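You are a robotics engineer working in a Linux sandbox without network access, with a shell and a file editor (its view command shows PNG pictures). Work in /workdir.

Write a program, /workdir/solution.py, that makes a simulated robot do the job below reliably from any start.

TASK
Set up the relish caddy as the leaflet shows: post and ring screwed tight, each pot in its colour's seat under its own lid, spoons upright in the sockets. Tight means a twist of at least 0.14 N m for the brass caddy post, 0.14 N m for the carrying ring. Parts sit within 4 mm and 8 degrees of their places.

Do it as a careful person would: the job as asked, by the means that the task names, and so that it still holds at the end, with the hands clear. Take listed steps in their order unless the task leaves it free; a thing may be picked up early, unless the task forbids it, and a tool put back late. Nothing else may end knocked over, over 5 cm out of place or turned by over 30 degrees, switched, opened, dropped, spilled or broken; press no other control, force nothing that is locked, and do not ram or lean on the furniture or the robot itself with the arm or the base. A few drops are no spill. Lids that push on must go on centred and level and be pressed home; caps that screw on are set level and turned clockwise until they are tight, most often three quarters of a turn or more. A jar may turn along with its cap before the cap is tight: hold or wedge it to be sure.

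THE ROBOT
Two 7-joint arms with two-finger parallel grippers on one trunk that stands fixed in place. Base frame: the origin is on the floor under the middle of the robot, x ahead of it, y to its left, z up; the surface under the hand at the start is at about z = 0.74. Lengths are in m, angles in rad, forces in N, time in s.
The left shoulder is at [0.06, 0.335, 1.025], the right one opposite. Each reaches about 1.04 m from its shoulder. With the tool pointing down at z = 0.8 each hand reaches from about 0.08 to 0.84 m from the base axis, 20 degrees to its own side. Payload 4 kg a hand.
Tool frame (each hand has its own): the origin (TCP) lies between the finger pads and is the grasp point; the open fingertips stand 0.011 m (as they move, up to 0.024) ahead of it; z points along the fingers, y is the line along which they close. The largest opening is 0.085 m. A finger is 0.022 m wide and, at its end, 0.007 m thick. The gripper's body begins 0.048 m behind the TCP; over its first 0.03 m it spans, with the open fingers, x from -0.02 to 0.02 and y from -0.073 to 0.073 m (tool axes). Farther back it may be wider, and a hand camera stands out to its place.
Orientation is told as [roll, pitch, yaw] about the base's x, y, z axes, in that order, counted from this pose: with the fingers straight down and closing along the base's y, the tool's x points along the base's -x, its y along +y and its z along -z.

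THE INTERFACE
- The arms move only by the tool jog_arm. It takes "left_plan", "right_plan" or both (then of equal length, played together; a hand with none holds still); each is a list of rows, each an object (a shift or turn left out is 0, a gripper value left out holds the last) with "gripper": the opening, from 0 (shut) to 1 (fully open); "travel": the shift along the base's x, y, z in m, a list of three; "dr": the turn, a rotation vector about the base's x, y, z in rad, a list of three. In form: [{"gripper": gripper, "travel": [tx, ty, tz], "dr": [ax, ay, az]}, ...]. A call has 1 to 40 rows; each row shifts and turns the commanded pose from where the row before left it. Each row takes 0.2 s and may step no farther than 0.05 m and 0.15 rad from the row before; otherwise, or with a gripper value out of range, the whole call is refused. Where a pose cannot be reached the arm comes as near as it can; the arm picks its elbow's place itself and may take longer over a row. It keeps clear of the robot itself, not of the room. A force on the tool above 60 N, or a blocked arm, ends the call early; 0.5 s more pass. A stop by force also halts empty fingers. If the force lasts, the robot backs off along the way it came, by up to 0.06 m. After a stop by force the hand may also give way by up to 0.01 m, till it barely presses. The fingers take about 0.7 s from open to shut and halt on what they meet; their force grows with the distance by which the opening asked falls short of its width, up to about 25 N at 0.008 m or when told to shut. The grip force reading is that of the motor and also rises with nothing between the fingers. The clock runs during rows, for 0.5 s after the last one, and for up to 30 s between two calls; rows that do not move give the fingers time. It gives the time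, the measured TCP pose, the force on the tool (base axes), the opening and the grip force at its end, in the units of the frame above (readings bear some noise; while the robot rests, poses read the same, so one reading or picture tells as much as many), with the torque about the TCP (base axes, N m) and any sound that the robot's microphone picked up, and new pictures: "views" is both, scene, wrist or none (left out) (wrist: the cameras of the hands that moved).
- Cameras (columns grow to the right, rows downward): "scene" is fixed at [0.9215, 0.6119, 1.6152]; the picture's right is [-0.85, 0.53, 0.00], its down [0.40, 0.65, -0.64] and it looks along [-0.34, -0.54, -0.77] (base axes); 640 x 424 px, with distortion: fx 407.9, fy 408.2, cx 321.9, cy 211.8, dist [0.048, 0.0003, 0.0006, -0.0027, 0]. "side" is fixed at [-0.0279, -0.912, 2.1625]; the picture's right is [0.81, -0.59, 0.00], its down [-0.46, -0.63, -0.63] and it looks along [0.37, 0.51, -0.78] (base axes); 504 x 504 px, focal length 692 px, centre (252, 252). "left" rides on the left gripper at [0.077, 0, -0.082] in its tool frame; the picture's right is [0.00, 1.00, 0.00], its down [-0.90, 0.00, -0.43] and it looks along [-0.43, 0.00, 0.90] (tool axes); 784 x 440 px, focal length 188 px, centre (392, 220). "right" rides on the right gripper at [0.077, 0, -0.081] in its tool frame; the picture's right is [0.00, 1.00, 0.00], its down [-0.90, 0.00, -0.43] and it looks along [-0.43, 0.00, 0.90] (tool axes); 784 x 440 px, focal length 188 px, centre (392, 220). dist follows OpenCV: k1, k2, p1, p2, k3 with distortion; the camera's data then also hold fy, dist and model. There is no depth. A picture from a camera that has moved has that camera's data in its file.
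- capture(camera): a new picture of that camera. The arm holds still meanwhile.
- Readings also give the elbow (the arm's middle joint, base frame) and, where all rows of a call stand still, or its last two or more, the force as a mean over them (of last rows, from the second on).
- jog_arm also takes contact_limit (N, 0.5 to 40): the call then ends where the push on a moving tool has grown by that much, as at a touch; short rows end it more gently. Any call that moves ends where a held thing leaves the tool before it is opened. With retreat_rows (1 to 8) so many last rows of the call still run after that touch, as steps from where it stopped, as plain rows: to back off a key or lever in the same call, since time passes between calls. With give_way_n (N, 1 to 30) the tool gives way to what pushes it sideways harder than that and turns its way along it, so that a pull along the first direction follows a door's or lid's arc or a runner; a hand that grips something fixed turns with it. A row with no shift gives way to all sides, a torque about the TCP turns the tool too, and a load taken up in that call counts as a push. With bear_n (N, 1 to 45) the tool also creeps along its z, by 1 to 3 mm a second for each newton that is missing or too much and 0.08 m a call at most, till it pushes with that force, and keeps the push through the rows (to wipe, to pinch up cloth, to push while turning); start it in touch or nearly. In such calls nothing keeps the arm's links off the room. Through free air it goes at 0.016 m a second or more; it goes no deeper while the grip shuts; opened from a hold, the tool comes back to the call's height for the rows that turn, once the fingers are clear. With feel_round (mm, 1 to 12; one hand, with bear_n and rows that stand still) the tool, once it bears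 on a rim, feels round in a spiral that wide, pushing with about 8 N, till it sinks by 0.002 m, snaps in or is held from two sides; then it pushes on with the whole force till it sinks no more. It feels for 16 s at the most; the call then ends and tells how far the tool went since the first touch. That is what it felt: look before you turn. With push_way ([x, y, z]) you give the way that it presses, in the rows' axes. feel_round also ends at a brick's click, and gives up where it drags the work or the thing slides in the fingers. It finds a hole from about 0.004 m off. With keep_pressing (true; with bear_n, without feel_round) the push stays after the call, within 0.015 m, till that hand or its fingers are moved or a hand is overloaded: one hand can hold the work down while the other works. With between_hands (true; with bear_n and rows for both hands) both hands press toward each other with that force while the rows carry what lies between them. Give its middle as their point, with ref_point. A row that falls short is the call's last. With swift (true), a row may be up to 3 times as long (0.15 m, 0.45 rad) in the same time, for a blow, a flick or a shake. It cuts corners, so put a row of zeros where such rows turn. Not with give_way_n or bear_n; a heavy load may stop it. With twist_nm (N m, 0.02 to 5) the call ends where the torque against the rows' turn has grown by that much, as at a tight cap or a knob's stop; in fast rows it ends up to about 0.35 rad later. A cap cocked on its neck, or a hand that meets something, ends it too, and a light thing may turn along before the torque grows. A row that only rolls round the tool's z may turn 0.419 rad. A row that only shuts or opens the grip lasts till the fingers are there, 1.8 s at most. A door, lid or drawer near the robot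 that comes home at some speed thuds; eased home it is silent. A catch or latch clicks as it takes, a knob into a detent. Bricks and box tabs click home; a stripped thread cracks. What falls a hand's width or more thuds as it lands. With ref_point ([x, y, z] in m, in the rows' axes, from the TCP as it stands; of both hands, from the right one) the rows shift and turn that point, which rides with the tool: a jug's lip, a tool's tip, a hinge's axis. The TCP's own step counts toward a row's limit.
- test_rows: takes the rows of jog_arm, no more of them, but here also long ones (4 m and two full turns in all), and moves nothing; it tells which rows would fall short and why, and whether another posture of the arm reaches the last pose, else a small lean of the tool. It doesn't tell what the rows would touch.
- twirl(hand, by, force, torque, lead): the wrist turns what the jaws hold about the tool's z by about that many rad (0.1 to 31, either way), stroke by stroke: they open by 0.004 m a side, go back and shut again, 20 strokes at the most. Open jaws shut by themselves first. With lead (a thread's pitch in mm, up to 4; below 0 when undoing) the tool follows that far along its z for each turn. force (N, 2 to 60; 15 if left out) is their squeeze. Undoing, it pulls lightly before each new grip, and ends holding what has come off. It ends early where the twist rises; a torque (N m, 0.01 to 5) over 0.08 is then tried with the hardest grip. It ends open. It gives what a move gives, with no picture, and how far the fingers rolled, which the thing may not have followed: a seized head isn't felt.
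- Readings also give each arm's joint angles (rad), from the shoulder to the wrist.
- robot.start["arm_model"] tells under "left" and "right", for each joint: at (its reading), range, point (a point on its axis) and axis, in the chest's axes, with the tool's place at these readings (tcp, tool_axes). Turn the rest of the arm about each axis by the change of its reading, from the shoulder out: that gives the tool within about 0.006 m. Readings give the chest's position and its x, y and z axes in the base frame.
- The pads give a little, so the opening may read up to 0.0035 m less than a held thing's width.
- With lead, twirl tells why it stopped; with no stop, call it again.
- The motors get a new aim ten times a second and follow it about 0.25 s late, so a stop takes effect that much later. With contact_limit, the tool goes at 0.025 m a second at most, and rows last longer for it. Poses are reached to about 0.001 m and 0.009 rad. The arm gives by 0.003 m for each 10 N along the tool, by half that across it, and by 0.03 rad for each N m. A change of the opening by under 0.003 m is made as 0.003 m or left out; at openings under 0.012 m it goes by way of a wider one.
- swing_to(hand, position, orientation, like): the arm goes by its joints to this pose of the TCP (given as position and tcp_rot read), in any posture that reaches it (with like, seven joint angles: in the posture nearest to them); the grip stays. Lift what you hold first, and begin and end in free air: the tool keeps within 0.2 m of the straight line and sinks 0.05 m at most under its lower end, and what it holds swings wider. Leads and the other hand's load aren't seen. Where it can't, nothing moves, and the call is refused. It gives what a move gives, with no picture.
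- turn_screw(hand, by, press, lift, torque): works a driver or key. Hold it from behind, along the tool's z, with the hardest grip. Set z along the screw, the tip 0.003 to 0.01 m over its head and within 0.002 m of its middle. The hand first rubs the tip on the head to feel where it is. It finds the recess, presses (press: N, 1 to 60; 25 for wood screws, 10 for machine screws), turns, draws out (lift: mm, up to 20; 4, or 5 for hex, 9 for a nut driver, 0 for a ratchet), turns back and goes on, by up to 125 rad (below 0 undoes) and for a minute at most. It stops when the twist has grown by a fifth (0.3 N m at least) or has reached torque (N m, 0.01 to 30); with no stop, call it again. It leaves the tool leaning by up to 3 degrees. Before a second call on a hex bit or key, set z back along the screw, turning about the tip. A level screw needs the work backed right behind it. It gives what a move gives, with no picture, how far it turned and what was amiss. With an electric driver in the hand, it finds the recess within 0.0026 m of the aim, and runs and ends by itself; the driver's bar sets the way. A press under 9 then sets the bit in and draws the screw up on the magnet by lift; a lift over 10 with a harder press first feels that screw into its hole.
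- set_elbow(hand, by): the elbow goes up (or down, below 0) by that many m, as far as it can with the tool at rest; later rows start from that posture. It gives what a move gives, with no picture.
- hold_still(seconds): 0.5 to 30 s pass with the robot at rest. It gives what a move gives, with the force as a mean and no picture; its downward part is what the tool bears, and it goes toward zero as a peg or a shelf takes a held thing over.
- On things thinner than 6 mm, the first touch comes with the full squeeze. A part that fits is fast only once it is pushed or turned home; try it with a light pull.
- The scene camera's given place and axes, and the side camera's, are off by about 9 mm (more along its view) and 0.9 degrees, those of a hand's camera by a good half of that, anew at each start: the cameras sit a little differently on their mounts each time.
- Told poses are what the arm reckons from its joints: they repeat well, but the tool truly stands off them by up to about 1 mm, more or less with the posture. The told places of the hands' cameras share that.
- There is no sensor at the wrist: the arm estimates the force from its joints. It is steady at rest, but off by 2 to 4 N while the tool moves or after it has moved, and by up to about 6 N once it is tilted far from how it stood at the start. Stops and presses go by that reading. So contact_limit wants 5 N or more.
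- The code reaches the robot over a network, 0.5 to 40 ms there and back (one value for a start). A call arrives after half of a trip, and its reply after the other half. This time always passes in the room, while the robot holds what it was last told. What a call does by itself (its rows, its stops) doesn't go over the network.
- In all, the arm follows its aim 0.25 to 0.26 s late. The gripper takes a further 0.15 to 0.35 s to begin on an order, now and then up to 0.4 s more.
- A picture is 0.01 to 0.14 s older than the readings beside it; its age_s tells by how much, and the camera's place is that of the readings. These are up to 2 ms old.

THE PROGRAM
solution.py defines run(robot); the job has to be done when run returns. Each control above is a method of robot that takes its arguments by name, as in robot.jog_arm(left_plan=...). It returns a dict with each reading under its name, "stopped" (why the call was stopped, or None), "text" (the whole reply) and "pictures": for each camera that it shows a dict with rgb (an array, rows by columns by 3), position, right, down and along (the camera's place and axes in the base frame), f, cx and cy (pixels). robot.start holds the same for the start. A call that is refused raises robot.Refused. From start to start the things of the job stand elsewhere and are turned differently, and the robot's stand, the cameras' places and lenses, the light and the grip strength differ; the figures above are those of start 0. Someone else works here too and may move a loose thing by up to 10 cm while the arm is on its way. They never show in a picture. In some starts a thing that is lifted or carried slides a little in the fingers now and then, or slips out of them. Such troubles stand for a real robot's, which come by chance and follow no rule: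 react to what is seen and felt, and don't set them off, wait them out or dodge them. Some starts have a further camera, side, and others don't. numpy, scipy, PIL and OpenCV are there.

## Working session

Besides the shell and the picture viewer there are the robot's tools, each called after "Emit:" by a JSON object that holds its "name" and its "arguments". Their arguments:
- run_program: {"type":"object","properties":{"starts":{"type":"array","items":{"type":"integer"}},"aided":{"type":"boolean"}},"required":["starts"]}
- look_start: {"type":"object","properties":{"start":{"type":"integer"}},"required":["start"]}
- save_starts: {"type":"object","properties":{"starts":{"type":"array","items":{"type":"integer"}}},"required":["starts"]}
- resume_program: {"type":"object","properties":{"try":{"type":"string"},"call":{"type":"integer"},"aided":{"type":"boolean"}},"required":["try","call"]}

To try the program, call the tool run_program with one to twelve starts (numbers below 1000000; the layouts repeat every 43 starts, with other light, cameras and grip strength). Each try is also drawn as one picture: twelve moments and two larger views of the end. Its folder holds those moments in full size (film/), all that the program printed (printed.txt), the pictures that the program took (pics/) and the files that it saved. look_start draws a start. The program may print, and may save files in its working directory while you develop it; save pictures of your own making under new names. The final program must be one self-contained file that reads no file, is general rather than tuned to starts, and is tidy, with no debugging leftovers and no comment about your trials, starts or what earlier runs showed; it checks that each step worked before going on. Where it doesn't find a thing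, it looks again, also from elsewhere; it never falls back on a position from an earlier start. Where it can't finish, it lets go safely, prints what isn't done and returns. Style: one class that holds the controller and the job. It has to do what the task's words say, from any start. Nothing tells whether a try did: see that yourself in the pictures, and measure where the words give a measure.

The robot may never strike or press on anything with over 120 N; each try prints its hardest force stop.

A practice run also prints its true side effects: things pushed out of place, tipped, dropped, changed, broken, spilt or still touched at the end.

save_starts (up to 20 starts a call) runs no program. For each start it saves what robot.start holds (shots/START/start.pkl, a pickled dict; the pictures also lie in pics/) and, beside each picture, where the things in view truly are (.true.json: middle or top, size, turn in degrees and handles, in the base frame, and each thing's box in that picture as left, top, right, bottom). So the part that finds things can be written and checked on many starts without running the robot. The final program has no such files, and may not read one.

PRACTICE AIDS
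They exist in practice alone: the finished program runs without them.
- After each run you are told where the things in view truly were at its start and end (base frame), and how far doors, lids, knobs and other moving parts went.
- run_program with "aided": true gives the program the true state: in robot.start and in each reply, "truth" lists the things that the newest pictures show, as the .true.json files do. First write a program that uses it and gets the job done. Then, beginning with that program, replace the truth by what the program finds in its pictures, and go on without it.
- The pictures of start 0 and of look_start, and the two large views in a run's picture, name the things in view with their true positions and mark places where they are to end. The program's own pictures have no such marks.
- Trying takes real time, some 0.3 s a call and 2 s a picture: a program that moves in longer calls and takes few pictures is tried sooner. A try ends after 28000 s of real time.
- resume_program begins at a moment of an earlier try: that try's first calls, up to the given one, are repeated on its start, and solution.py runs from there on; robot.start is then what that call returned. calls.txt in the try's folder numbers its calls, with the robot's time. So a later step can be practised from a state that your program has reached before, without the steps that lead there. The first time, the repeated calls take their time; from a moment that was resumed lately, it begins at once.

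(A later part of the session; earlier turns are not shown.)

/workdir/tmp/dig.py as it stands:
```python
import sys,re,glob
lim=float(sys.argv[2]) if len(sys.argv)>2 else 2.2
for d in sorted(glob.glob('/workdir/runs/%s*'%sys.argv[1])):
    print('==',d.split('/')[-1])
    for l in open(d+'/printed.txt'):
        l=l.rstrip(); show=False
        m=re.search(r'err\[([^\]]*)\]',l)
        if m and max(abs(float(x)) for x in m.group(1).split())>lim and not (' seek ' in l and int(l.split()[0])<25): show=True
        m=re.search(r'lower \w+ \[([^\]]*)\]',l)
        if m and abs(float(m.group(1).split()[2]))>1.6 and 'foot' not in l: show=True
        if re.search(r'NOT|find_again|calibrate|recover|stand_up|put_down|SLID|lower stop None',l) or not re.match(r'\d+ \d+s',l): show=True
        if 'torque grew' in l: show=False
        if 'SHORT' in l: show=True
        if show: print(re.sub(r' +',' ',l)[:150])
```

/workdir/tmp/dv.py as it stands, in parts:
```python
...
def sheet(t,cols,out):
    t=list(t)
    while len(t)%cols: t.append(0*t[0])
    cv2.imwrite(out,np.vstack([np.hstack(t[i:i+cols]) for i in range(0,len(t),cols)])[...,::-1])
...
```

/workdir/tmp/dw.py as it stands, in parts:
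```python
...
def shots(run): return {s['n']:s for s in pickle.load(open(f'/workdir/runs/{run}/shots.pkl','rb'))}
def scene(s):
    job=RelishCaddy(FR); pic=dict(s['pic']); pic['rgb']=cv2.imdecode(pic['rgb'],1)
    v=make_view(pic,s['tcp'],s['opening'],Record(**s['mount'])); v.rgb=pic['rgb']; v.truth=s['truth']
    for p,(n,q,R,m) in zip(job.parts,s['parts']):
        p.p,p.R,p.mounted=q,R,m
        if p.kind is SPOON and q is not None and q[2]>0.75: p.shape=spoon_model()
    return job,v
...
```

Emit:
{"name": "run_program", "arguments": {"starts": [2,9,15,20,23,27,30,35], "aided": true}}

```text
start 2: the simulator could not run this start; take another

start 9: the simulator could not run this start; take another

start 15: the program ran to its end; ended at 895 s after 426 calls; force stops 0; side effects: none; picture: runs/015_start15/film.png
truly, at the start (base frame, m): caddy foot middle [0.657, 0.038, 0.773], turned -158.0 degrees; caddy turntable middle [0.584, 0.383, 0.761], turned -44.0 degrees; red relish pot middle [0.63, -0.298, 0.771], turned -90.0 degrees; red pot lid middle [0.54, -0.222, 0.759], turned -90.0 degrees; green relish pot middle [0.63, -0.146, 0.771], turned -90.0 degrees; green pot lid middle [0.54, -0.374, 0.759], turned -90.0 degrees; yellow relish pot middle [0.63, -0.374, 0.771], turned -90.0 degrees; yellow pot lid middle [0.54, -0.146, 0.759], turned -90.0 degrees; blue relish pot middle [0.63, -0.222, 0.771], turned -90.0 degrees; blue pot lid middle [0.54, -0.298, 0.759], turned -90.0 degrees; relish spoon middle [0.712, -0.17, 0.793], turned -90.0 degrees; relish spoon middle [0.712, -0.23, 0.793], turned -90.0 degrees; relish spoon middle [0.712, -0.29, 0.793], turned -90.0 degrees; relish spoon middle [0.712,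 -0.35, 0.793], turned -90.0 degrees; brass caddy post middle [0.685, 0.249, 0.791], turned -79.0 degrees; carrying ring middle [0.538, 0.222, 0.771], turned -79.0 degrees
truly, at the end (base frame, m): caddy foot middle [0.657, 0.038, 0.773], turned -160.0 degrees; caddy turntable middle [0.657, 0.038, 0.777], turned 61.0 degrees; red relish pot middle [0.673, -0.02, 0.795], turned 8.0 degrees; red pot lid middle [0.672, -0.021, 0.831], turned 11.0 degrees; green relish pot middle [0.716, 0.053, 0.795], turned 103.0 degrees; green pot lid middle [0.716, 0.052, 0.831], turned 96.0 degrees; yellow relish pot middle [0.642, 0.096, 0.795], turned -169.0 degrees; yellow pot lid middle [0.643, 0.096, 0.831], turned -168.0 degrees; blue relish pot middle [0.599, 0.023, 0.795], turned -83.0 degrees; blue pot lid middle [0.599, 0.024, 0.831], turned -78.0 degrees; relish spoon middle [0.618, -0.037, 0.817], turned -53.0 degrees; relish spoon middle [0.73, 0.0, 0.817], turned 35.0 degrees; relish spoon middle [0.696, 0.113, 0.817], turned 117.0 degrees; relish spoon middle [0.581, 0.079, 0.817], turned -150.0 degrees; brass caddy post middle [0.657, 0.038, 0.843], turned 178.0 degrees; carrying ring middle [0.657, 0.038, 0.909], turned 106.0 degrees
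55 762s present
363 779s      track turntable ok 0.64/0.93/0.53 d0.5 err[-0.9 -0.7 0.5] dyaw 0.4
363 779s pick spoon 3
365 783s      track spoon 3 ok 0.68/0.97/1.00 d1.1 err[-1.3 -0.6 -0.0] dyaw -1.4
368 788s      seen spoon 3 0.73/0.97/0.86 d1.3  err[-2.2 0.1 -0.0] dyaw -0.4
370 791s set_in spoon 3
372 796s      measure_load spoon 3 ok 0.74/0.80/0.31 d1.2 err[-0.9 0.0 1.0] dyaw -1.2
372 796s      track turntable ok 0.60/0.60/0.51 d0.1 err[-0.8 -0.7 0.5] dyaw 0.2
372 796s      measure_place turntable ok 0.65/0.99/1.00 d0.0 err[-0.8 -0.7 0.5] dyaw 0.3
374 801s   lower stop [0.1 0.2 0.7] F [0.9, -1.1, 1.4] o 0.006
376 804s confirm spoon 3
377 804s      track turntable ok 0.57/0.58/0.48 d0.9 err[0.0 0.1 0.5] dyaw -0.1
377 804s      seen spoon 3 0.73/0.97/0.74 d1.7  err[-0.0 1.1 -0.0] tilt 0.7/true 0 dyaw -0.1
377 804s present
385 822s      track turntable ok 0.62/0.91/0.53 d0.8 err[-0.8 -0.5 0.5] dyaw 0.2
385 822s pick spoon 2
387 825s      track spoon 2 ok 0.67/0.97/1.00 d0.5 err[-0.8 -0.3 -0.0] dyaw -2.9
390 830s      seen spoon 2 0.77/0.97/0.81 d0.9  err[-2.0 -0.5 -0.0] dyaw -0.7
392 834s set_in spoon 2
394 837s      measure_load spoon 2 ok 0.65/0.80/0.31 d0.8 err[-0.9 -0.1 0.5] tilt 0.5/true 0 dyaw -3.3
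394 837s      track turntable ok 0.59/0.60/0.50 d0.8 err[-1.2 -1.2 0.5] dyaw 0.0
394 837s      measure_place turntable ok 0.63/0.99/1.00 d0.0 err[-1.2 -1.2 0.5] dyaw 0.0
399 845s   lower free [0.8 -0.6 0.0] F [0.9, 0.3, 5.3] o 0.006
401 849s confirm spoon 2
402 849s      track turntable ok 0.57/0.62/0.48 d0.5 err[-0.6 -1.4 0.5] dyaw -0.3
402 849s      seen spoon 2 0.83/0.92/0.74 d2.0  err[0.6 -0.1 -0.0] dyaw -3.1
402 849s present
410 866s      track turntable ok 0.61/0.93/0.48 d1.5 err[-0.5 -0.6 0.5] dyaw 0.0
410 866s pick spoon 1
412 869s      track spoon 1 ok 0.66/0.97/1.00 d0.5 err[-1.1 -0.2 -0.0] dyaw 1.9
415 874s      seen spoon 1 0.78/0.97/0.81 d0.7  err[-2.1 -0.4 -0.0] dyaw 0.8
417 878s set_in spoon 1
419 881s      measure_load spoon 1 ok 0.79/0.80/0.30 d1.1 err[-1.1 -0.1 0.4] dyaw 1.7
419 881s      track turntable ok 0.59/0.59/0.49 d0.7 err[-0.8 -1.2 0.5] dyaw -0.1
419 881s      measure_place turntable ok 0.65/0.95/1.00 d0.0 err[-0.8 -1.2 0.5] dyaw 0.1
422 887s   lower stop [0.4 -0.2 0.6] F [1.2, -0.9, 1.7] o 0.006
424 890s confirm spoon 1
425 890s      track turntable ok 0.56/0.60/0.48 d0.5 err[-0.3 -1.0 0.5] dyaw -0.7
425 890s      seen spoon 1 0.69/0.97/0.74 d1.5  err[-0.5 0.5 -0.0] tilt 1.4/true 2 dyaw 5.3
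The caddy is set up.
real 1800 cpu 99

start 20: the program ran to its end; ended at 819 s after 396 calls; force stops 0; side effects: cd spoon2 is still touched; picture: runs/015_start20/film.png
truly, at the start (base frame, m): caddy foot middle [0.671, 0.138, 0.773], turned 28.0 degrees; caddy turntable middle [0.615, 0.465, 0.761], turned -55.0 degrees; red relish pot middle [0.631, -0.21, 0.771], turned -92.0 degrees; red pot lid middle [0.544, -0.13, 0.759], turned -92.0 degrees; green relish pot middle [0.636, -0.058, 0.771], turned -92.0 degrees; green pot lid middle [0.539, -0.282, 0.759], turned -92.0 degrees; yellow relish pot middle [0.629, -0.285, 0.771], turned -92.0 degrees; yellow pot lid middle [0.547, -0.055, 0.759], turned -92.0 degrees; blue relish pot middle [0.634, -0.134, 0.771], turned -92.0 degrees; blue pot lid middle [0.541, -0.206, 0.759], turned -92.0 degrees; relish spoon middle [0.718, -0.084, 0.793], turned -92.0 degrees; relish spoon middle [0.716, -0.144, 0.793], turned -92.0 degrees; relish spoon middle [0.714, -0.204, 0.793], turned -92.0 degrees; relish spoon middle [0.712, -0.264, 0.793], turned -92.0 degrees; brass caddy post middle [0.69, 0.315, 0.791], turned -90.0 degrees; carrying ring middle [0.54, 0.315, 0.771], turned -90.0 degrees
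truly, at the end (base frame, m): caddy foot middle [0.671, 0.138, 0.773], turned 28.0 degrees; caddy turntable middle [0.671, 0.138, 0.777], turned -111.0 degrees; red relish pot middle [0.648, 0.193, 0.795], turned -165.0 degrees; red pot lid middle [0.648, 0.193, 0.831], turned -166.0 degrees; green relish pot middle [0.615, 0.115, 0.795], turned -71.0 degrees; green pot lid middle [0.615, 0.116, 0.831], turned -73.0 degrees; yellow relish pot middle [0.694, 0.083, 0.795], turned 18.0 degrees; yellow pot lid middle [0.693, 0.083, 0.831], turned 17.0 degrees; blue relish pot middle [0.726, 0.161, 0.795], turned 102.0 degrees; blue pot lid middle [0.726, 0.16, 0.831], turned 110.0 degrees; relish spoon middle [0.718, -0.084, 0.793], turned -92.0 degrees; relish spoon middle [0.716, -0.144, 0.793], turned -92.0 degrees; relish spoon middle [0.644, 0.066, 0.844], turned -55.0 degrees; relish spoon middle [0.749, 0.108, 0.817], turned 42.0 degrees; brass caddy post middle [0.671, 0.138, 0.843], turned 170.0 degrees; carrying ring middle [0.671, 0.138, 0.909], turned 107.0 degrees
ad spoon 4 ok 0.74/0.80/0.30 d1.2 err[-0.6 0.5 0.0] dyaw -17.3
343 736s      track turntable ok 0.48/0.62/0.51 d0.9 err[0.4 -0.4 0.5] dyaw -0.3
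343 736s      measure_place turntable ok 0.54/0.99/1.00 d0.0 err[0.4 -0.4 0.5] dyaw -0.2
347 742s   lower free [0.6 0.7 0.4] F [-1.1, -1.3, 5.4] o 0.0061
349 747s confirm spoon 4
350 747s      track turntable NOT 0.39/0.56/0.46 d2.7 err[0.4 -0.4 0.5] dyaw -1.2
350 747s      seen spoon 4 0.69/0.97/0.74 d0.3  err[-0.8 0.4 -0.0] tilt 0.6/true 1 dyaw -8.2
350 747s present
358 763s      track turntable ok 0.44/0.98/0.50 d1.8 err[1.5 1.0 0.5] dyaw -0.9
358 763s pick spoon 3
360 767s      track spoon 3 ok 0.68/0.97/1.00 d1.6 err[-1.7 -0.1 0.0] dyaw 2.8
363 773s      seen spoon 3 0.74/0.97/1.00 d0.8  err[-1.5 0.4 -0.0] dyaw -0.5
365 777s set_in spoon 3
367 782s      measure_load spoon 3 ok 0.67/0.80/0.30 d0.5 err[-4.9 -4.4 16.1] tilt 0.3/true 7 dyaw 13.9
367 782s      track turntable ok 0.47/0.58/0.52 d1.7 err[0.3 -0.2 0.5] dyaw 0.2
367 782s      measure_place turntable ok 0.49/0.87/1.00 d0.0 err[0.3 -0.2 0.5] dyaw 0.2
371 787s   lower stop [0.6 -0.4 22.8] F [0.7, 0.3, -0.5] o 0.0061
374 790s      measure_load spoon 3 ok 0.74/0.80/0.30 d0.5 err[-4.2 -4.0 15.3] tilt 0.6/true 7 dyaw 9.9
374 790s      track turntable ok 0.48/0.60/0.51 d0.3 err[0.2 0.1 0.5] dyaw -0.8
374 790s      measure_place turntable ok 0.44/0.80/1.00 d0.0 err[0.2 0.1 0.5] dyaw -0.7
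376 793s   lower stop [-0.1 0.2 22.9] F [0.8, -0.1, 0.5] o 0.0061
379 796s      measure_load spoon 3 ok 0.69/0.80/0.30 d1.4 err[-5.0 -4.1 14.4] tilt 0.7/true 8 dyaw 9.4
379 796s      track turntable ok 0.47/0.54/0.52 d0.1 err[0.2 0.1 0.5] dyaw -0.5
379 796s      measure_place turntable ok 0.50/0.78/1.00 d0.0 err[0.2 0.1 0.5] dyaw -0.5
384 802s   lower stop [0.4 -0.2 22.9] F [0.4, 0.0, 0.6] o 0.0061
387 805s      measure_load spoon 3 ok 0.73/0.80/0.33 d1.3 err[-5.3 -4.8 12.4] tilt 0.4/true 9 dyaw 9.2
387 805s      track turntable ok 0.47/0.55/0.51 d0.1 err[0.3 0.2 0.5] dyaw 0.0
387 805s      measure_place turntable ok 0.45/0.87/1.00 d0.0 err[0.3 0.2 0.5] dyaw 0.1
390 809s   lower stop [0.3 -0.4 22.5] F [-0.5, -0.6, -1.6] o 0.0061
393 812s      measure_load spoon 3 ok 0.67/0.80/0.33 d0.3 err[-5.2 -4.4 13.0] tilt 0.4/true 10 dyaw 7.5
393 812s      track turntable NOT 0.39/0.64/0.49 d1.6 err[0.3 0.2 0.5] dyaw -1.9
395 818s   lower stop [-0.3 0.1 22.1] F [-0.1, -0.3, -0.1] o 0.0061
Stopped: the spoon 3 does not go into its place
Not done: spoon 1, spoon 2, spoon 3
real 1708 cpu 100

start 23: the program ran to its end; ended at 890 s after 402 calls; force stops 0; side effects: none; picture: runs/015_start23/film.png
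truly, at the start (base frame, m): caddy foot middle [0.686, 0.143, 0.773], turned -82.0 degrees; caddy turntable middle [0.67, 0.455, 0.761], turned -55.0 degrees; red relish pot middle [0.68, -0.217, 0.771], turned -90.0 degrees; red pot lid middle [0.59, -0.14, 0.759], turned -90.0 degrees; green relish pot middle [0.681, -0.065, 0.771], turned -90.0 degrees; green pot lid middle [0.59, -0.292, 0.759], turned -90.0 degrees; yellow relish pot middle [0.68, -0.293, 0.771], turned -90.0 degrees; yellow pot lid middle [0.591, -0.064, 0.759], turned -90.0 degrees; blue relish pot middle [0.68, -0.141, 0.771], turned -90.0 degrees; blue pot lid middle [0.59, -0.216, 0.759], turned -90.0 degrees; relish spoon middle [0.763, -0.089, 0.793], turned -90.0 degrees; relish spoon middle [0.763, -0.149, 0.793], turned -90.0 degrees; relish spoon middle [0.762, -0.209, 0.793], turned -90.0 degrees; relish spoon middle [0.762, -0.269, 0.793], turned -90.0 degrees; brass caddy post middle [0.744, 0.304, 0.791], turned -90.0 degrees; carrying ring middle [0.594, 0.305, 0.771], turned -90.0 degrees
truly, at the end (base frame, m): caddy foot middle [0.594, 0.147, 0.773], turned -88.0 degrees; caddy turntable middle [0.594, 0.147, 0.777], turned 70.0 degrees; red relish pot middle [0.619, 0.092, 0.795], turned 17.0 degrees; red pot lid middle [0.618, 0.092, 0.831], turned 20.0 degrees; green relish pot middle [0.649, 0.172, 0.795], turned 113.0 degrees; green pot lid middle [0.649, 0.171, 0.831], turned 110.0 degrees; yellow relish pot middle [0.57, 0.202, 0.795], turned -161.0 degrees; yellow pot lid middle [0.571, 0.201, 0.831], turned -157.0 degrees; blue relish pot middle [0.539, 0.122, 0.795], turned -72.0 degrees; blue pot lid middle [0.54, 0.123, 0.831], turned -69.0 degrees;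 relish spoon middle [0.565, 0.068, 0.817], turned -43.0 degrees; relish spoon middle [0.67, 0.118, 0.817], turned 39.0 degrees; relish spoon middle [0.621, 0.228, 0.817], turned 133.0 degrees; relish spoon middle [0.517, 0.173, 0.817], turned -144.0 degrees; brass caddy post middle [0.594, 0.147, 0.843], turned 165.0 degrees; carrying ring middle [0.594, 0.147, 0.909], turned 105.0 degrees
31 754s present
339 770s      track turntable ok 0.59/0.99/0.49 d0.2 err[-0.2 -0.3 0.5] dyaw 0.3
339 770s pick spoon 3
341 774s      track spoon 3 ok 0.63/0.97/1.00 d2.0 err[-1.8 0.6 -0.0] dyaw -7.7
344 779s      seen spoon 3 0.71/0.97/0.97 d1.0  err[-2.1 1.1 -0.0] tilt 1.0/true 0 dyaw -7.2
346 783s set_in spoon 3
348 788s      measure_load spoon 3 ok 0.60/0.80/0.31 d1.3 err[-1.3 -0.4 -0.1] dyaw -7.7
348 788s      track turntable ok 0.55/0.65/0.50 d0.6 err[-0.3 -0.9 0.5] dyaw 0.3
348 788s      measure_place turntable ok 0.58/0.99/1.00 d0.0 err[-0.3 -0.9 0.5] dyaw 0.3
351 793s   lower free [1.1 0.2 0.1] F [-0.9, -1.7, 5.6] o 0.0059
353 798s confirm spoon 3
354 798s      track turntable ok 0.48/0.60/0.50 d0.2 err[-0.4 -0.9 0.5] dyaw 0.3
354 798s      seen spoon 3 0.54/0.69/0.81 d4.4  err[-0.7 2.4 -0.0] tilt 2.6/true 1 dyaw -3.0
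354 798s present
362 814s      track turntable ok 0.59/0.99/0.48 d0.9 err[0.3 -0.3 0.5] dyaw -0.3
362 814s pick spoon 2
364 818s      track spoon 2 ok 0.57/0.97/1.00 d1.6 err[-1.3 0.8 -0.0] dyaw -5.7
367 824s      seen spoon 2 0.70/0.96/0.96 d0.5  err[-1.4 1.1 -0.0] dyaw -5.5
369 827s set_in spoon 2
371 831s      measure_load spoon 2 ok 0.56/0.80/0.31 d1.2 err[-0.4 -0.4 0.8] dyaw -5.8
371 831s      track turntable ok 0.56/0.64/0.50 d0.6 err[-0.2 -0.8 0.5] dyaw -0.3
371 831s      measure_place turntable ok 0.58/0.99/1.00 d0.0 err[-0.2 -0.8 0.5] dyaw -0.3
373 836s   lower stop [0.5 0.4 0.6] F [0.1, -1.6, 0.1] o 0.0059
375 839s confirm spoon 2
376 839s      track turntable ok 0.45/0.65/0.52 d1.4 err[-1.2 -1.7 0.5] dyaw 0.3
376 839s      seen spoon 2 0.60/0.69/0.74 d1.6  err[-2.3 -0.9 -0.0] tilt 2.4/true 4 dyaw -9.5
376 839s present
384 856s      track turntable ok 0.46/0.99/0.42 d3.7 err[1.6 0.6 0.5] dyaw 1.2
384 856s pick spoon 1
386 860s      track spoon 1 ok 0.67/0.97/1.00 d1.0 err[-1.3 0.5 -0.0] dyaw 2.5
389 866s      seen spoon 1 0.78/0.97/0.97 d1.6  err[-3.0 0.8 -0.0] dyaw 3.8
391 869s set_in spoon 1
393 874s      measure_load spoon 1 ok 0.78/0.80/0.31 d0.9 err[-0.5 0.2 0.8] dyaw 3.0
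393 874s      track turntable ok 0.54/0.56/0.50 d2.3 err[-0.2 -0.7 0.5] dyaw 0.0
393 874s      measure_place turntable ok 0.60/0.99/1.00 d0.0 err[-0.2 -0.7 0.5] dyaw 0.1
398 881s   lower stop [0.1 0.4 0.6] F [-1.0, -0.1, -0.1] o 0.0059
400 885s confirm spoon 1
401 885s      track turntable ok 0.47/0.60/0.51 d0.3 err[-0.5 -0.8 0.5] dyaw 0.4
401 885s      seen spoon 1 0.66/0.69/0.74 d1.1  err[0.1 -0.1 -0.0] dyaw 2.1
The caddy is set up.
real 1745 cpu 91

start 27: the program ran to its end; ended at 782 s after 376 calls; force stops 0; side effects: cd spoon2 is still touched; picture: runs/015_start27/film.png
truly, at the start (base frame, m): caddy foot middle [0.639, 0.09, 0.773], turned -154.0 degrees; caddy turntable middle [0.658, 0.446, 0.761], turned -52.0 degrees; red relish pot middle [0.68, -0.248, 0.771], turned -90.0 degrees; red pot lid middle [0.59, -0.172, 0.759], turned -90.0 degrees; green relish pot middle [0.68, -0.096, 0.771], turned -90.0 degrees; green pot lid middle [0.59, -0.324, 0.759], turned -90.0 degrees; yellow relish pot middle [0.68, -0.324, 0.771], turned -90.0 degrees; yellow pot lid middle [0.59, -0.096, 0.759], turned -90.0 degrees; blue relish pot middle [0.68, -0.172, 0.771], turned -90.0 degrees; blue pot lid middle [0.59, -0.248, 0.759], turned -90.0 degrees; relish spoon middle [0.762, -0.12, 0.793], turned -90.0 degrees; relish spoon middle [0.762, -0.18, 0.793], turned -90.0 degrees; relish spoon middle [0.762, -0.24, 0.793], turned -90.0 degrees; relish spoon middle [0.762, -0.3, 0.793], turned -90.0 degrees; brass caddy post middle [0.74, 0.299, 0.791], turned -87.0 degrees; carrying ring middle [0.59, 0.292, 0.771], turned -87.0 degrees
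truly, at the end (base frame, m): caddy foot middle [0.636, 0.09, 0.773], turned -161.0 degrees; caddy turntable middle [0.636, 0.09, 0.777], turned -111.0 degrees; red relish pot middle [0.612, 0.145, 0.795], turned -164.0 degrees; red pot lid middle [0.613, 0.145, 0.831], turned -159.0 degrees; green relish pot middle [0.58, 0.067, 0.795], turned -68.0 degrees; green pot lid middle [0.58, 0.068, 0.831], turned -70.0 degrees; yellow relish pot middle [0.659, 0.036, 0.795], turned 20.0 degrees; yellow pot lid middle [0.659, 0.037, 0.831], turned 24.0 degrees; blue relish pot middle [0.691, 0.114, 0.795], turned 108.0 degrees; blue pot lid middle [0.69, 0.113, 0.831], turned 112.0 degrees; relish spoon middle [0.762, -0.12, 0.793], turned -90.0 degrees; relish spoon middle [0.762, -0.18, 0.793], turned -90.0 degrees; relish spoon middle [0.608, 0.016, 0.846], turned -36.0 degrees; relish spoon middle [0.717, 0.061, 0.817], turned 36.0 degrees; brass caddy post middle [0.636, 0.09, 0.843], turned 165.0 degrees; carrying ring middle [0.636, 0.09, 0.909], turned 103.0 degrees
 err[0.7 0.2 0.5] dyaw -0.4
326 707s      measure_place turntable ok 0.67/0.99/1.00 d0.0 err[0.7 0.2 0.5] dyaw -0.3
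331 714s   lower stop [-0.3 -0.4 1.1] F [-1.0, 0.5, 3.4] o 0.0061
333 718s confirm spoon 4
334 718s      track turntable ok 0.57/0.63/0.52 d0.9 err[0.0 -0.5 0.5] dyaw -0.6
334 718s      seen spoon 4 0.71/0.81/0.74 d2.5  err[0.2 0.2 -0.0] tilt 0.7/true 2 dyaw -9.6
334 718s present
342 734s      track turntable ok 0.65/0.99/0.49 d0.6 err[0.2 0.2 0.5] dyaw -0.1
342 734s pick spoon 3
344 738s      track spoon 3 ok 0.68/0.97/1.00 d1.5 err[-1.2 0.2 -0.0] dyaw 7.4
347 743s      seen spoon 3 0.71/0.97/0.94 d1.1  err[-1.9 0.9 -0.0] tilt 0.8/true 0 dyaw 4.8
349 746s set_in spoon 3
351 750s      measure_load spoon 3 ok 0.58/0.80/0.31 d0.9 err[-4.7 -3.0 12.8] tilt 0.4/true 4 dyaw -4.9
351 750s      track turntable ok 0.59/0.60/0.49 d0.1 err[0.2 0.2 0.5] dyaw -0.1
351 750s      measure_place turntable ok 0.57/0.87/1.00 d0.0 err[0.2 0.2 0.5] dyaw -0.1
354 754s   lower stop [-0.6 -0.5 16.5] F [-2.2, 1.9, -0.3] o 0.0061
357 757s      measure_load spoon 3 ok 0.60/0.80/0.31 d0.9 err[-4.2 -2.3 13.1] tilt 0.3/true 6 dyaw -5.4
357 757s      track turntable ok 0.58/0.60/0.48 d0.6 err[-0.4 0.4 0.5] dyaw 0.2
357 757s      measure_place turntable ok 0.55/0.75/1.00 d0.0 err[-0.4 0.4 0.5] dyaw 0.3
359 761s   lower stop [-0.1 0.0 17.5] F [-0.8, 0.5, -0.9] o 0.0061
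362 764s      measure_load spoon 3 ok 0.61/0.80/0.31 d1.8 err[-5.1 -3.1 11.6] tilt 0.3/true 6 dyaw -4.8
362 764s      track turntable ok 0.58/0.56/0.49 d0.1 err[-0.4 0.5 0.5] dyaw -0.4
362 764s      measure_place turntable ok 0.53/0.87/1.00 d0.0 err[-0.4 0.5 0.5] dyaw -0.3
364 767s   lower stop [-0.5 -0.3 16.8] F [-2.5, 1.0, -0.5] o 0.0061
367 770s      measure_load spoon 3 ok 0.69/0.80/0.31 d0.5 err[-5.1 -3.2 11.4] tilt 0.3/true 6 dyaw -4.4
367 770s      track turntable ok 0.59/0.56/0.50 d0.8 err[-0.8 -0.2 0.5] dyaw -0.2
367 770s      measure_place turntable ok 0.56/0.87/1.00 d0.0 err[-0.8 -0.2 0.5] dyaw -0.3
369 774s   lower stop [0.1 -0.0 18.2] F [-1.6, -0.6, -0.1] o 0.0061
372 777s      measure_load spoon 3 ok 0.62/0.80/0.32 d0.7 err[-5.8 -3.4 11.6] tilt 0.1/true 6 dyaw -5.5
372 777s      track turntable ok 0.58/0.56/0.49 d0.7 err[-0.8 0.5 0.5] dyaw 0.5
372 777s      measure_place turntable ok 0.49/0.87/1.00 d0.0 err[-0.8 0.5 0.5] dyaw 0.5
375 781s   lower stop [1.1 -0.5 18.8] F [-1.4, -0.9, -0.5] o 0.0061
Stopped: the spoon 3 does not go into its place
Not done: spoon 1, spoon 2, spoon 3
real 1622 cpu 86

start 30: the program did not end by itself; ended at 71 s after 23 calls; force stops 0; side effects: none; picture: runs/015_start30/film.png
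truly, at the start (base frame, m): caddy foot middle [0.634, 0.132, 0.773], turned 17.0 degrees; caddy turntable middle [0.666, 0.441, 0.761], turned -56.0 degrees; red relish pot middle [0.68, -0.198, 0.771], turned -90.0 degrees; red pot lid middle [0.59, -0.122, 0.759], turned -90.0 degrees; green relish pot middle [0.68, -0.046, 0.771], turned -90.0 degrees; green pot lid middle [0.59, -0.274, 0.759], turned -90.0 degrees; yellow relish pot middle [0.68, -0.274, 0.771], turned -90.0 degrees; yellow pot lid middle [0.59, -0.046, 0.759], turned -90.0 degrees; blue relish pot middle [0.68, -0.122, 0.771], turned -90.0 degrees; blue pot lid middle [0.59, -0.198, 0.759], turned -90.0 degrees; relish spoon middle [0.762, -0.07, 0.793], turned -90.0 degrees; relish spoon middle [0.762, -0.13, 0.793], turned -90.0 degrees; relish spoon middle [0.762, -0.19, 0.793], turned -90.0 degrees; relish spoon middle [0.762, -0.25, 0.793], turned -90.0 degrees; brass caddy post middle [0.739, 0.29, 0.791], turned -91.0 degrees; carrying ring middle [0.589, 0.292, 0.771], turned -91.0 degrees
truly, at the end (base frame, m): caddy foot middle [0.634, 0.132, 0.773], turned 17.0 degrees; caddy turntable middle [0.666, 0.441, 0.761], turned -56.0 degrees; red relish pot middle [0.68, -0.198, 0.771], turned -90.0 degrees; red pot lid middle [0.59, -0.122, 0.759], turned -90.0 degrees; green relish pot middle [0.68, -0.046, 0.771], turned -90.0 degrees; green pot lid middle [0.59, -0.274, 0.759], turned -90.0 degrees; yellow relish pot middle [0.68, -0.274, 0.771], turned -90.0 degrees; yellow pot lid middle [0.59, -0.046, 0.759], turned -90.0 degrees; blue relish pot middle [0.724, -0.104, 0.771], turned -97.0 degrees; blue pot lid middle [0.59, -0.198, 0.759], turned -90.0 degrees; relish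 spoon middle [0.762, -0.07, 0.793], turned -90.0 degrees; relish spoon middle [0.762, -0.13, 0.793], turned -90.0 degrees; relish spoon middle [0.762, -0.19, 0.793], turned -90.0 degrees; relish spoon middle [0.762, -0.25, 0.793], turned -90.0 degrees; brass caddy post middle [0.739, 0.29, 0.791], turned -91.0 degrees; carrying ring middle [0.589, 0.292, 0.771], turned -91.0 degrees
5 8s      seek yellow pot ok 0.79/0.98/1.00 err[11.0 1.3 0.5]
5 8s      seek blue pot ok 0.69/0.95/1.00 err[9.6 1.2 0.5]
5 8s      seek red pot ok 0.77/0.99/1.00 err[10.5 1.6 0.5]
5 8s      seek green pot ok 0.70/0.93/1.00 err[8.4 0.4 0.5]
5 8s      seek yellow lid ok 0.71/0.96/1.00 err[9.0 -0.4 0.0]
5 8s      seek blue lid ok 0.71/0.95/1.00 err[10.3 1.4 0.0]
5 8s      seek red lid ok 0.78/0.99/1.00 err[9.7 0.9 0.0]
5 8s      seek green lid ok 0.73/0.89/1.00 err[10.6 1.0 0.0]
17 29s calibrate right True [11.4 1.9 -7.1] [ 0.61 -0.22  0.32]  err[-44.0 -17.8 0.5]
17 29s      seek spoon rack ok 0.53/0.78/1.00 err[-0.3 -29.6 -38.0] dyaw 0.0
22 52s      seek foot ok 0.65/0.99/1.00 err[-4.0 -7.0 0.5]
22 52s      seek turntable ok 0.74/1.00/1.00 err[-3.3 -6.1 0.5] dyaw 0.1
22 52s      seek post ok 0.66/0.98/1.00 err[-3.8 -6.3 0.0]
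22 52s      seek ring ok 0.65/0.99/1.00 err[-3.6 -6.3 1.0] dyaw 1.1

start 35: the program ran to its end; ended at 301 s after 126 calls; force stops 0; side effects: cd handle is still touched; picture: runs/015_start35/film.png
truly, at the start (base frame, m): caddy foot middle [0.671, 0.156, 0.773], turned -8.0 degrees; caddy turntable middle [0.584, 0.48, 0.761], turned -43.0 degrees; red relish pot middle [0.63, -0.198, 0.771], turned -90.0 degrees; red pot lid middle [0.54, -0.122, 0.759], turned -90.0 degrees; green relish pot middle [0.63, -0.046, 0.771], turned -90.0 degrees; green pot lid middle [0.54, -0.274, 0.759], turned -90.0 degrees; yellow relish pot middle [0.63, -0.274, 0.771], turned -90.0 degrees; yellow pot lid middle [0.54, -0.046, 0.759], turned -90.0 degrees; blue relish pot middle [0.63, -0.122, 0.771], turned -90.0 degrees; blue pot lid middle [0.54, -0.198, 0.759], turned -90.0 degrees; relish spoon middle [0.712, -0.07, 0.793], turned -90.0 degrees; relish spoon middle [0.712, -0.13, 0.793], turned -90.0 degrees; relish spoon middle [0.712, -0.19, 0.793], turned -90.0 degrees; relish spoon middle [0.712, -0.25, 0.793], turned -90.0 degrees; brass caddy post middle [0.69, 0.349, 0.791], turned -78.0 degrees; carrying ring middle [0.543, 0.317, 0.771], turned -78.0 degrees
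truly, at the end (base frame, m): caddy foot middle [0.668, 0.155, 0.773], turned -9.0 degrees; caddy turntable middle [0.667, 0.155, 0.777], turned -51.0 degrees; red relish pot middle [0.63, -0.198, 0.771], turned -90.0 degrees; red pot lid middle [0.54, -0.122, 0.759], turned -90.0 degrees; green relish pot middle [0.63, -0.046, 0.771], turned -90.0 degrees; green pot lid middle [0.54, -0.274, 0.759], turned -90.0 degrees; yellow relish pot middle [0.63, -0.274, 0.771], turned -90.0 degrees; yellow pot lid middle [0.54, -0.046, 0.759], turned -90.0 degrees; blue relish pot middle [0.63, -0.122, 0.771], turned -90.0 degrees; blue pot lid middle [0.54, -0.198, 0.759], turned -90.0 degrees; relish spoon middle [0.712, -0.07, 0.793], turned -90.0 degrees; relish spoon middle [0.712, -0.13, 0.793], turned -90.0 degrees; relish spoon middle [0.712, -0.25, 0.793], turned -90.0 degrees; brass caddy post middle [0.668, 0.155, 0.843], turned -169.0 degrees; carrying ring middle [0.669, 0.153, 0.932], turned 110.0 degrees; leaflet middle [0.89, 0.156, 0.873], turned -90.0 degrees
7/0.99/1.00 d0.9  err[-0.7 0.1 0.0]
53 120s set_in post
55 128s      measure_load post ok 0.49/0.99/0.74 d1.8 err[-0.5 0.4 1.9] tilt 0.5/true 0
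55 128s      track turntable ok 0.71/0.84/0.79 d0.6 err[-0.8 -1.2 0.5] dyaw -0.2
59 134s   lower stop [0.5 1.2 2.2] F [-2.0, 2.1, 2.0] o 0.0255
59 134s screw post
   | 81 twirl fingers rolled: 0.017 | strokes: 2 | stopped: the twist at the wrist rose to the torque asked for
83 241s confirm post
84 241s      track turntable ok 0.69/1.00/0.89 d0.2 err[-0.8 -1.5 0.5] dyaw -0.3
84 241s      seen post 0.45/0.93/1.00 d0.9  err[-0.4 -0.1 0.0]
84 241s pick ring
86 246s      track ring ok 0.68/0.99/1.00 d0.6 err[0.1 -0.2 1.0] dyaw 1.3
89 250s      seen ring 0.70/0.95/1.00 d0.5  err[-0.1 0.2 1.0] dyaw 1.4
91 253s set_in ring
93 260s      measure_load ring ok 0.60/0.98/0.36 d1.4 err[-0.9 0.7 3.1] dyaw -0.5
93 260s      track turntable ok 0.69/0.84/0.85 d0.4 err[-1.1 -1.2 0.5] dyaw -0.3
93 260s      track post ok 0.55/0.99/0.94 d1.0 err[-0.5 0.0 0.0]
98 267s   lower stop [0.3 0.9 3.5] F [-0.2, 0.0, 2.7] o 0.0055
101 269s      measure_load ring ok 0.56/0.98/0.36 d0.9 err[-0.4 1.1 4.1] tilt 0.2/true 2 dyaw 0.0
101 269s      track turntable ok 0.70/0.88/0.86 d1.2 err[-1.3 -0.9 0.5] dyaw -0.3
101 269s      track post ok 0.49/0.99/1.00 d0.4 err[-0.2 -0.5 0.0]
103 273s   lower stop [0.9 1.5 3.6] F [-0.9, 2.3, 3.1] o 0.0055
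106 277s      measure_load ring ok 0.57/0.98/0.38 d0.8 err[-0.9 1.2 3.3] tilt 0.3/true 1 dyaw 0.0
106 277s      track turntable ok 0.72/0.88/0.87 d0.2 err[-1.5 -1.0 0.5] dyaw -0.2
106 277s      track post ok 0.52/0.99/0.99 d0.5 err[-0.8 -0.3 0.0]
109 282s   lower stop [0.7 1.5 3.8] F [-2.1, 1.9, 0.2] o 0.0055
112 284s      measure_load ring ok 0.53/0.98/0.39 d0.4 err[-0.4 1.5 3.9] tilt 0.1/true 2 dyaw -0.1
112 284s      track turntable ok 0.70/0.86/0.86 d0.8 err[-1.3 -0.3 0.5] dyaw -0.4
112 284s      track post ok 0.55/0.99/0.97 d0.4 err[-0.5 0.1 0.0]
117 290s   lower stop [0.3 2.1 3.3] F [-0.6, 2.7, 2.5] o 0.0055
120 293s      measure_load ring ok 0.59/0.98/0.39 d0.1 err[-0.7 1.5 4.1] tilt 0.5/true 2 dyaw -0.2
120 293s      track turntable ok 0.71/0.88/0.85 d1.8 err[-1.5 -0.7 0.5] dyaw -0.5
120 293s      track post ok 0.55/0.99/1.00 d0.3 err[-0.6 -0.0 0.0]
125 300s   lower stop [0.5 2.1 3.4] F [-1.8, 1.6, 1.4] o 0.0055
Stopped: the ring does not go into its place
Not done: ring, yellow pot, blue pot, red pot, green pot, yellow lid, blue lid, red lid, green lid, spoon 1, spoon 2, spoon 3, spoon 4
real 1030 cpu 83
```

```bash
cd /workdir; head -40 /tmp/mon.txt | cut -c1-130 | sed -n '1,28p'; grep Mem /tmp/mon.txt | awk '{print $3}' | tr '\n' ' '; python3 tmp/dig.py 015 | grep -v "spoon 3\|twirl\|calibrate\|rack"
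```

```text
Mem:            3984         346        3428          13         433        3638
  RSS %CPU CMD
13264  0.3 /process_api --firecracker-init --addr 0.0.0.0:2024 --max-ws-buffer-size 32768 --block-lo
Mem:            3984         349        3427          13         430        3635
  RSS %CPU CMD
13256  0.3 /process_api --firecracker-init --addr 0.0.0.0:2024 --max-ws-buffer-size 32768 --block-lo
Mem:            3984         347        3437          13         422        3636
  RSS %CPU CMD
13256  0.3 /process_api --firecracker-init --addr 0.0.0.0:2024 --max-ws-buffer-size 32768 --block-lo
Mem:            3984         936        2821          13         449        3048
  RSS %CPU CMD
Mem:            3984        1820        1963          13         423        2164
  RSS %CPU CMD
Mem:            3984        2745        1041          13         420        1239
  RSS %CPU CMD
Mem:            3984        3429         362          13         415         555
  RSS %CPU CMD
346 349 347 936 1820 2745 3429 3603 3827 3630 3574 2169 1609 1626 1626 1637 1623 1625 1628 1629 1633 1627 1621 1422 1395 1391 1395 1393 1388 1383 1383 1389 1390 1391 1383 1393 1391 1392 1395 1393 1393 1393 1394 1389 1393 1392 1394 1395 1391 1392 1392 1396 1391 1120 1124 1119 1112 846 851 834 == 015_start15
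199 523s measure_load yellow pot NOT 0.52/0.43/0.78 d2.7 err[0.8 0.6 3.7] tilt 0.2/true 1
204 529s lower stop [0.2 0.7 3.7] F [1.7, -0.1, 1.2] o 0.05
207 532s measure_load yellow pot NOT 0.57/0.43/0.78 d2.7 err[0.1 -0.2 3.0] tilt 0.2/true 1
209 536s lower stop [0.7 0.5 3.1] F [2.2, -0.9, 1.6] o 0.05
212 540s measure_load yellow pot NOT 0.52/0.43/0.79 d2.8 err[0.3 0.2 3.2] tilt 0.1/true 1
217 546s lower stop [-0.2 0.8 3.7] F [0.9, -0.4, 2.0] o 0.05
225 555s lower stop [0.0 0.1 7.9] F [-0.2, -0.4, -1.4] o 0.05
The caddy is set up.
real 1800 cpu 99
== 015_start2
== 015_start20
82 232s SHORT left [-0.6 -0.3 0.1] [0.164, 0.972, -0.356, 0.92, 0.302, 1.292, 1.761] o 0.0252
95 266s measure_load ring NOT 0.35/0.96/0.21 d0.8 err[-0.0 -0.1 0.2] dyaw 0.4
196 506s find_again yellow pot
232 564s lower stop [0.2 -1.0 6.2] F [0.4, -0.1, -1.3] o 0.05
237 571s lower stop [0.2 0.3 6.2] F [0.2, 0.7, -1.3] o 0.05
240 574s measure_load green pot NOT 0.74/0.38/0.79 d0.0 err[0.2 0.5 -0.2] tilt 0.2/true 1
265 609s seen green lid 0.46/0.68/0.98 d2.7 err[2.4 1.7 0.5]
300 667s seen blue lid 0.45/0.92/0.88 d4.0 err[-3.9 -0.6 0.0]
339 727s seen spoon 4 0.73/0.97/1.00 d1.1 err[-2.6 0.4 -0.0] tilt 1.0/true 0 dyaw -9.5
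371 787s lower stop [0.6 -0.4 22.8] F [0.7, 0.3, -0.5] o 0.0061
376 793s lower stop [-0.1 0.2 22.9] F [0.8, -0.1, 0.5] o 0.0061
384 802s lower stop [0.4 -0.2 22.9] F [0.4, 0.0, 0.6] o 0.0061
390 809s lower stop [0.3 -0.4 22.5] F [-0.5, -0.6, -1.6] o 0.0061
395 818s lower stop [-0.3 0.1 22.1] F [-0.1, -0.3, -0.1] o 0.0061
real 1708 cpu 100
== 015_start23
32 109s find_again foot
34 111s find_again foot
96 288s measure_load ring NOT 0.52/0.99/0.25 d0.3 err[0.3 -0.7 -0.0] dyaw -0.6
255 630s seen red lid 0.60/0.83/0.85 d2.5 err[2.6 -0.1 0.0]
376 839s seen spoon 2 0.60/0.69/0.74 d1.6 err[-2.3 -0.9 -0.0] tilt 2.4/true 4 dyaw -9.5
389 866s seen spoon 1 0.78/0.97/0.97 d1.6 err[-3.0 0.8 -0.0] dyaw 3.8
The caddy is set up.
real 1745 cpu 91
== 015_start27
94 263s measure_load ring ok 0.48/0.98/0.29 d1.0 err[-1.4 0.8 2.6] dyaw 0.4
99 270s lower stop [0.1 0.7 2.3] F [3.0, 0.4, 0.1] o 0.0055
354 754s lower stop [-0.6 -0.5 16.5] F [-2.2, 1.9, -0.3] o 0.0061
359 761s lower stop [-0.1 0.0 17.5] F [-0.8, 0.5, -0.9] o 0.0061
364 767s lower stop [-0.5 -0.3 16.8] F [-2.5, 1.0, -0.5] o 0.0061
369 774s lower stop [0.1 -0.0 18.2] F [-1.6, -0.6, -0.1] o 0.0061
375 781s lower stop [1.1 -0.5 18.8] F [-1.4, -0.9, -0.5] o 0.0061
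real 1622 cpu 86
== 015_start30
== 015_start35
59 134s lower stop [0.5 1.2 2.2] F [-2.0, 2.1, 2.0] o 0.0255
93 260s measure_load ring ok 0.60/0.98/0.36 d1.4 err[-0.9 0.7 3.1] dyaw -0.5
98 267s lower stop [0.3 0.9 3.5] F [-0.2, 0.0, 2.7] o 0.0055
101 269s measure_load ring ok 0.56/0.98/0.36 d0.9 err[-0.4 1.1 4.1] tilt 0.2/true 2 dyaw 0.0
103 273s lower stop [0.9 1.5 3.6] F [-0.9, 2.3, 3.1] o 0.0055
106 277s measure_load ring ok 0.57/0.98/0.38 d0.8 err[-0.9 1.2 3.3] tilt 0.3/true 1 dyaw 0.0
109 282s lower stop [0.7 1.5 3.8] F [-2.1, 1.9, 0.2] o 0.0055
112 284s measure_load ring ok 0.53/0.98/0.39 d0.4 err[-0.4 1.5 3.9] tilt 0.1/true 2 dyaw -0.1
117 290s lower stop [0.3 2.1 3.3] F [-0.6, 2.7, 2.5] o 0.0055
120 293s measure_load ring ok 0.59/0.98/0.39 d0.1 err[-0.7 1.5 4.1] tilt 0.5/true 2 dyaw -0.2
125 300s lower stop [0.5 2.1 3.4] F [-1.8, 1.6, 1.4] o 0.0055
Stopped: the ring does not go into its place
real 1030 cpu 83
== 015_start9
```

```bash
cd /workdir/tmp
cat > t5.py <<'E'
from dw import *
t=[]
for run,ks in ('015_start20',(343,367,393)),('015_start27',(326,351,372)):
    S=shots(run)
    for k in ks:
        job,v=scene(S[k]); sp=min(job.spoons,key=lambda s:np.linalg.norm(s.p-v.p))
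        x=min([x for x in v.truth if x['name']=='relish spoon'],key=lambda x:np.linalg.norm(x['centre']-v.p)); print(k,x,np.round((x['centre']-v.p)@v.R*1000,1),np.round((sp.p+sp.R[:,2]*.049-v.p)@v.R*1000,1))
        t.append(cv2.resize((255*(v.rgb[60:300,300:484]/255.)**.7).astype(np.uint8),None,fx=2.2,fy=2.2,interpolation=cv2.INTER_CUBIC))
sheet(t,3,'a.png')
E
python3 t5.py; grep -n "^2[23][0-9] \|^24[0-9] " ../runs/015_start20/printed.txt | cut -c1-140;  grep -n "^19[0-9] \|^2[0-3][0-9] " ../runs/015_start15/printed.txt | cut -c1-140 | grep -v "track turnt" | head -24
```

```text
343 {'name': 'relish spoon', 'centre': [0.636, 0.062, 0.853], 'size': [0.021, 0.007, 0.098], 'yaw': -49.0, 'tilt': 0, 'foot_top_z': [0.803, 0.902]} [-3.7 -0.3 13.1] [-2.7 -0.  13.1]
367 {'name': 'relish spoon', 'centre': [0.642, 0.067, 0.837], 'size': [0.021, 0.007, 0.098], 'yaw': -60.0, 'tilt': 7, 'foot_top_z': [0.788, 0.887]} [ 3.  -0.3 30.4] [-2.   0.  13.9]
393 {'name': 'relish spoon', 'centre': [0.644, 0.065, 0.84], 'size': [0.021, 0.007, 0.098], 'yaw': -55.0, 'tilt': 10, 'foot_top_z': [0.791, 0.89]} [ 3.8 -0.3 28.3] [ 0.4  0.  14. ]
326 {'name': 'relish spoon', 'centre': [0.602, 0.015, 0.853], 'size': [0.021, 0.007, 0.098], 'yaw': -48.0, 'tilt': 0, 'foot_top_z': [0.804, 0.902]} [-3.   0.2 14.6] [-1.7 -0.1 12.9]
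351 {'name': 'relish spoon', 'centre': [0.605, 0.018, 0.84], 'size': [0.021, 0.007, 0.098], 'yaw': -37.0, 'tilt': 4, 'foot_top_z': [0.791, 0.89]} [ 2.1 -0.1 26.5] [-2.1  0.3 13.1]
372 {'name': 'relish spoon', 'centre': [0.609, 0.015, 0.841], 'size': [0.021, 0.007, 0.098], 'yaw': -36.0, 'tilt': 6, 'foot_top_z': [0.792, 0.891]} [ 2.1 -0.  26.4] [-0.8  1.  13.2]
95:221 546s      track turntable ok 0.58/0.99/0.62 d0.1 err[-0.5 -0.1 0.5] dyaw -0.3
96:221 546s pick green pot
97:223 550s      track green pot ok 0.74/0.96/1.00 d0.6 err[0.3 1.2 0.5]
98:226 553s      seen green pot 0.71/0.38/1.00 d1.3  err[1.6 0.8 0.5]
99:228 557s set_in green pot
100:230 561s      measure_load green pot ok 0.75/0.40/0.79 d0.8 err[-0.2 1.0 0.8]
101:230 561s      track turntable ok 0.43/0.69/0.45 d1.5 err[0.8 0.7 0.5] dyaw -1.4
102:232 564s   lower stop [0.2 -1.0 6.2] F [0.4, -0.1, -1.3] o 0.05
103:235 568s      measure_load green pot ok 0.73/0.40/0.79 d0.3 err[-0.2 0.8 0.4]
104:235 568s      track turntable ok 0.53/0.69/0.47 d0.7 err[0.1 0.3 0.5] dyaw -0.5
105:237 571s   lower stop [0.2 0.3 6.2] F [0.2, 0.7, -1.3] o 0.05
106:240 574s      measure_load green pot NOT 0.74/0.38/0.79 d0.0 err[0.2 0.5 -0.2] tilt 0.2/true 1
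107:240 574s      track turntable ok 0.53/0.69/0.47 d0.3 err[0.3 0.0 0.5] dyaw 0.5
108:245 582s   lower stop [0.1 0.1 0.5] F [0.0, 0.0, 1.7] o 0.05
109:247 584s confirm green pot
110:248 584s      track turntable ok 0.48/0.72/0.51 d0.6 err[-0.2 -0.3 0.5] dyaw -0.5
111:248 584s      seen green pot 0.72/0.76/0.80 d1.0  err[0.5 -0.1 0.5]
112:248 584s present
113:248 584s pick green lid
79:190 506s pick yellow pot
80:192 510s      track yellow pot ok 0.81/0.99/1.00 d0.5 err[-0.6 0.1 0.5]
81:195 514s      seen yellow pot 0.72/0.77/0.99 d0.2  err[-0.5 0.3 0.5]
82:197 517s set_in yellow pot
83:199 523s      measure_load yellow pot NOT 0.52/0.43/0.78 d2.7 err[0.8 0.6 3.7] tilt 0.2/true 1
85:204 529s   lower stop [0.2 0.7 3.7] F [1.7, -0.1, 1.2] o 0.05
86:207 532s      measure_load yellow pot NOT 0.57/0.43/0.78 d2.7 err[0.1 -0.2 3.0] tilt 0.2/true 1
88:209 536s   lower stop [0.7 0.5 3.1] F [2.2, -0.9, 1.6] o 0.05
89:212 540s      measure_load yellow pot NOT 0.52/0.43/0.79 d2.8 err[0.3 0.2 3.2] tilt 0.1/true 1
91:217 546s   lower stop [-0.2 0.8 3.7] F [0.9, -0.4, 2.0] o 0.05
92:220 549s      measure_load yellow pot ok 0.63/0.58/0.78 d3.0 err[-1.1 -1.3 1.7] tilt 0.2/true 1
94:225 555s   lower stop [0.0 0.1 7.9] F [-0.2, -0.4, -1.4] o 0.05
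95:228 558s      measure_load yellow pot ok 0.78/0.68/0.79 d1.1 err[-1.6 -0.6 -0.2] tilt 0.5/true 2
97:231 563s   lower stop [0.2 -0.3 0.2] F [0.3, -0.3, 1.8] o 0.05
98:233 566s confirm yellow pot
100:234 566s      seen yellow pot 0.82/0.99/0.80 d1.3  err[1.0 -0.2 0.5]
101:234 566s present
```

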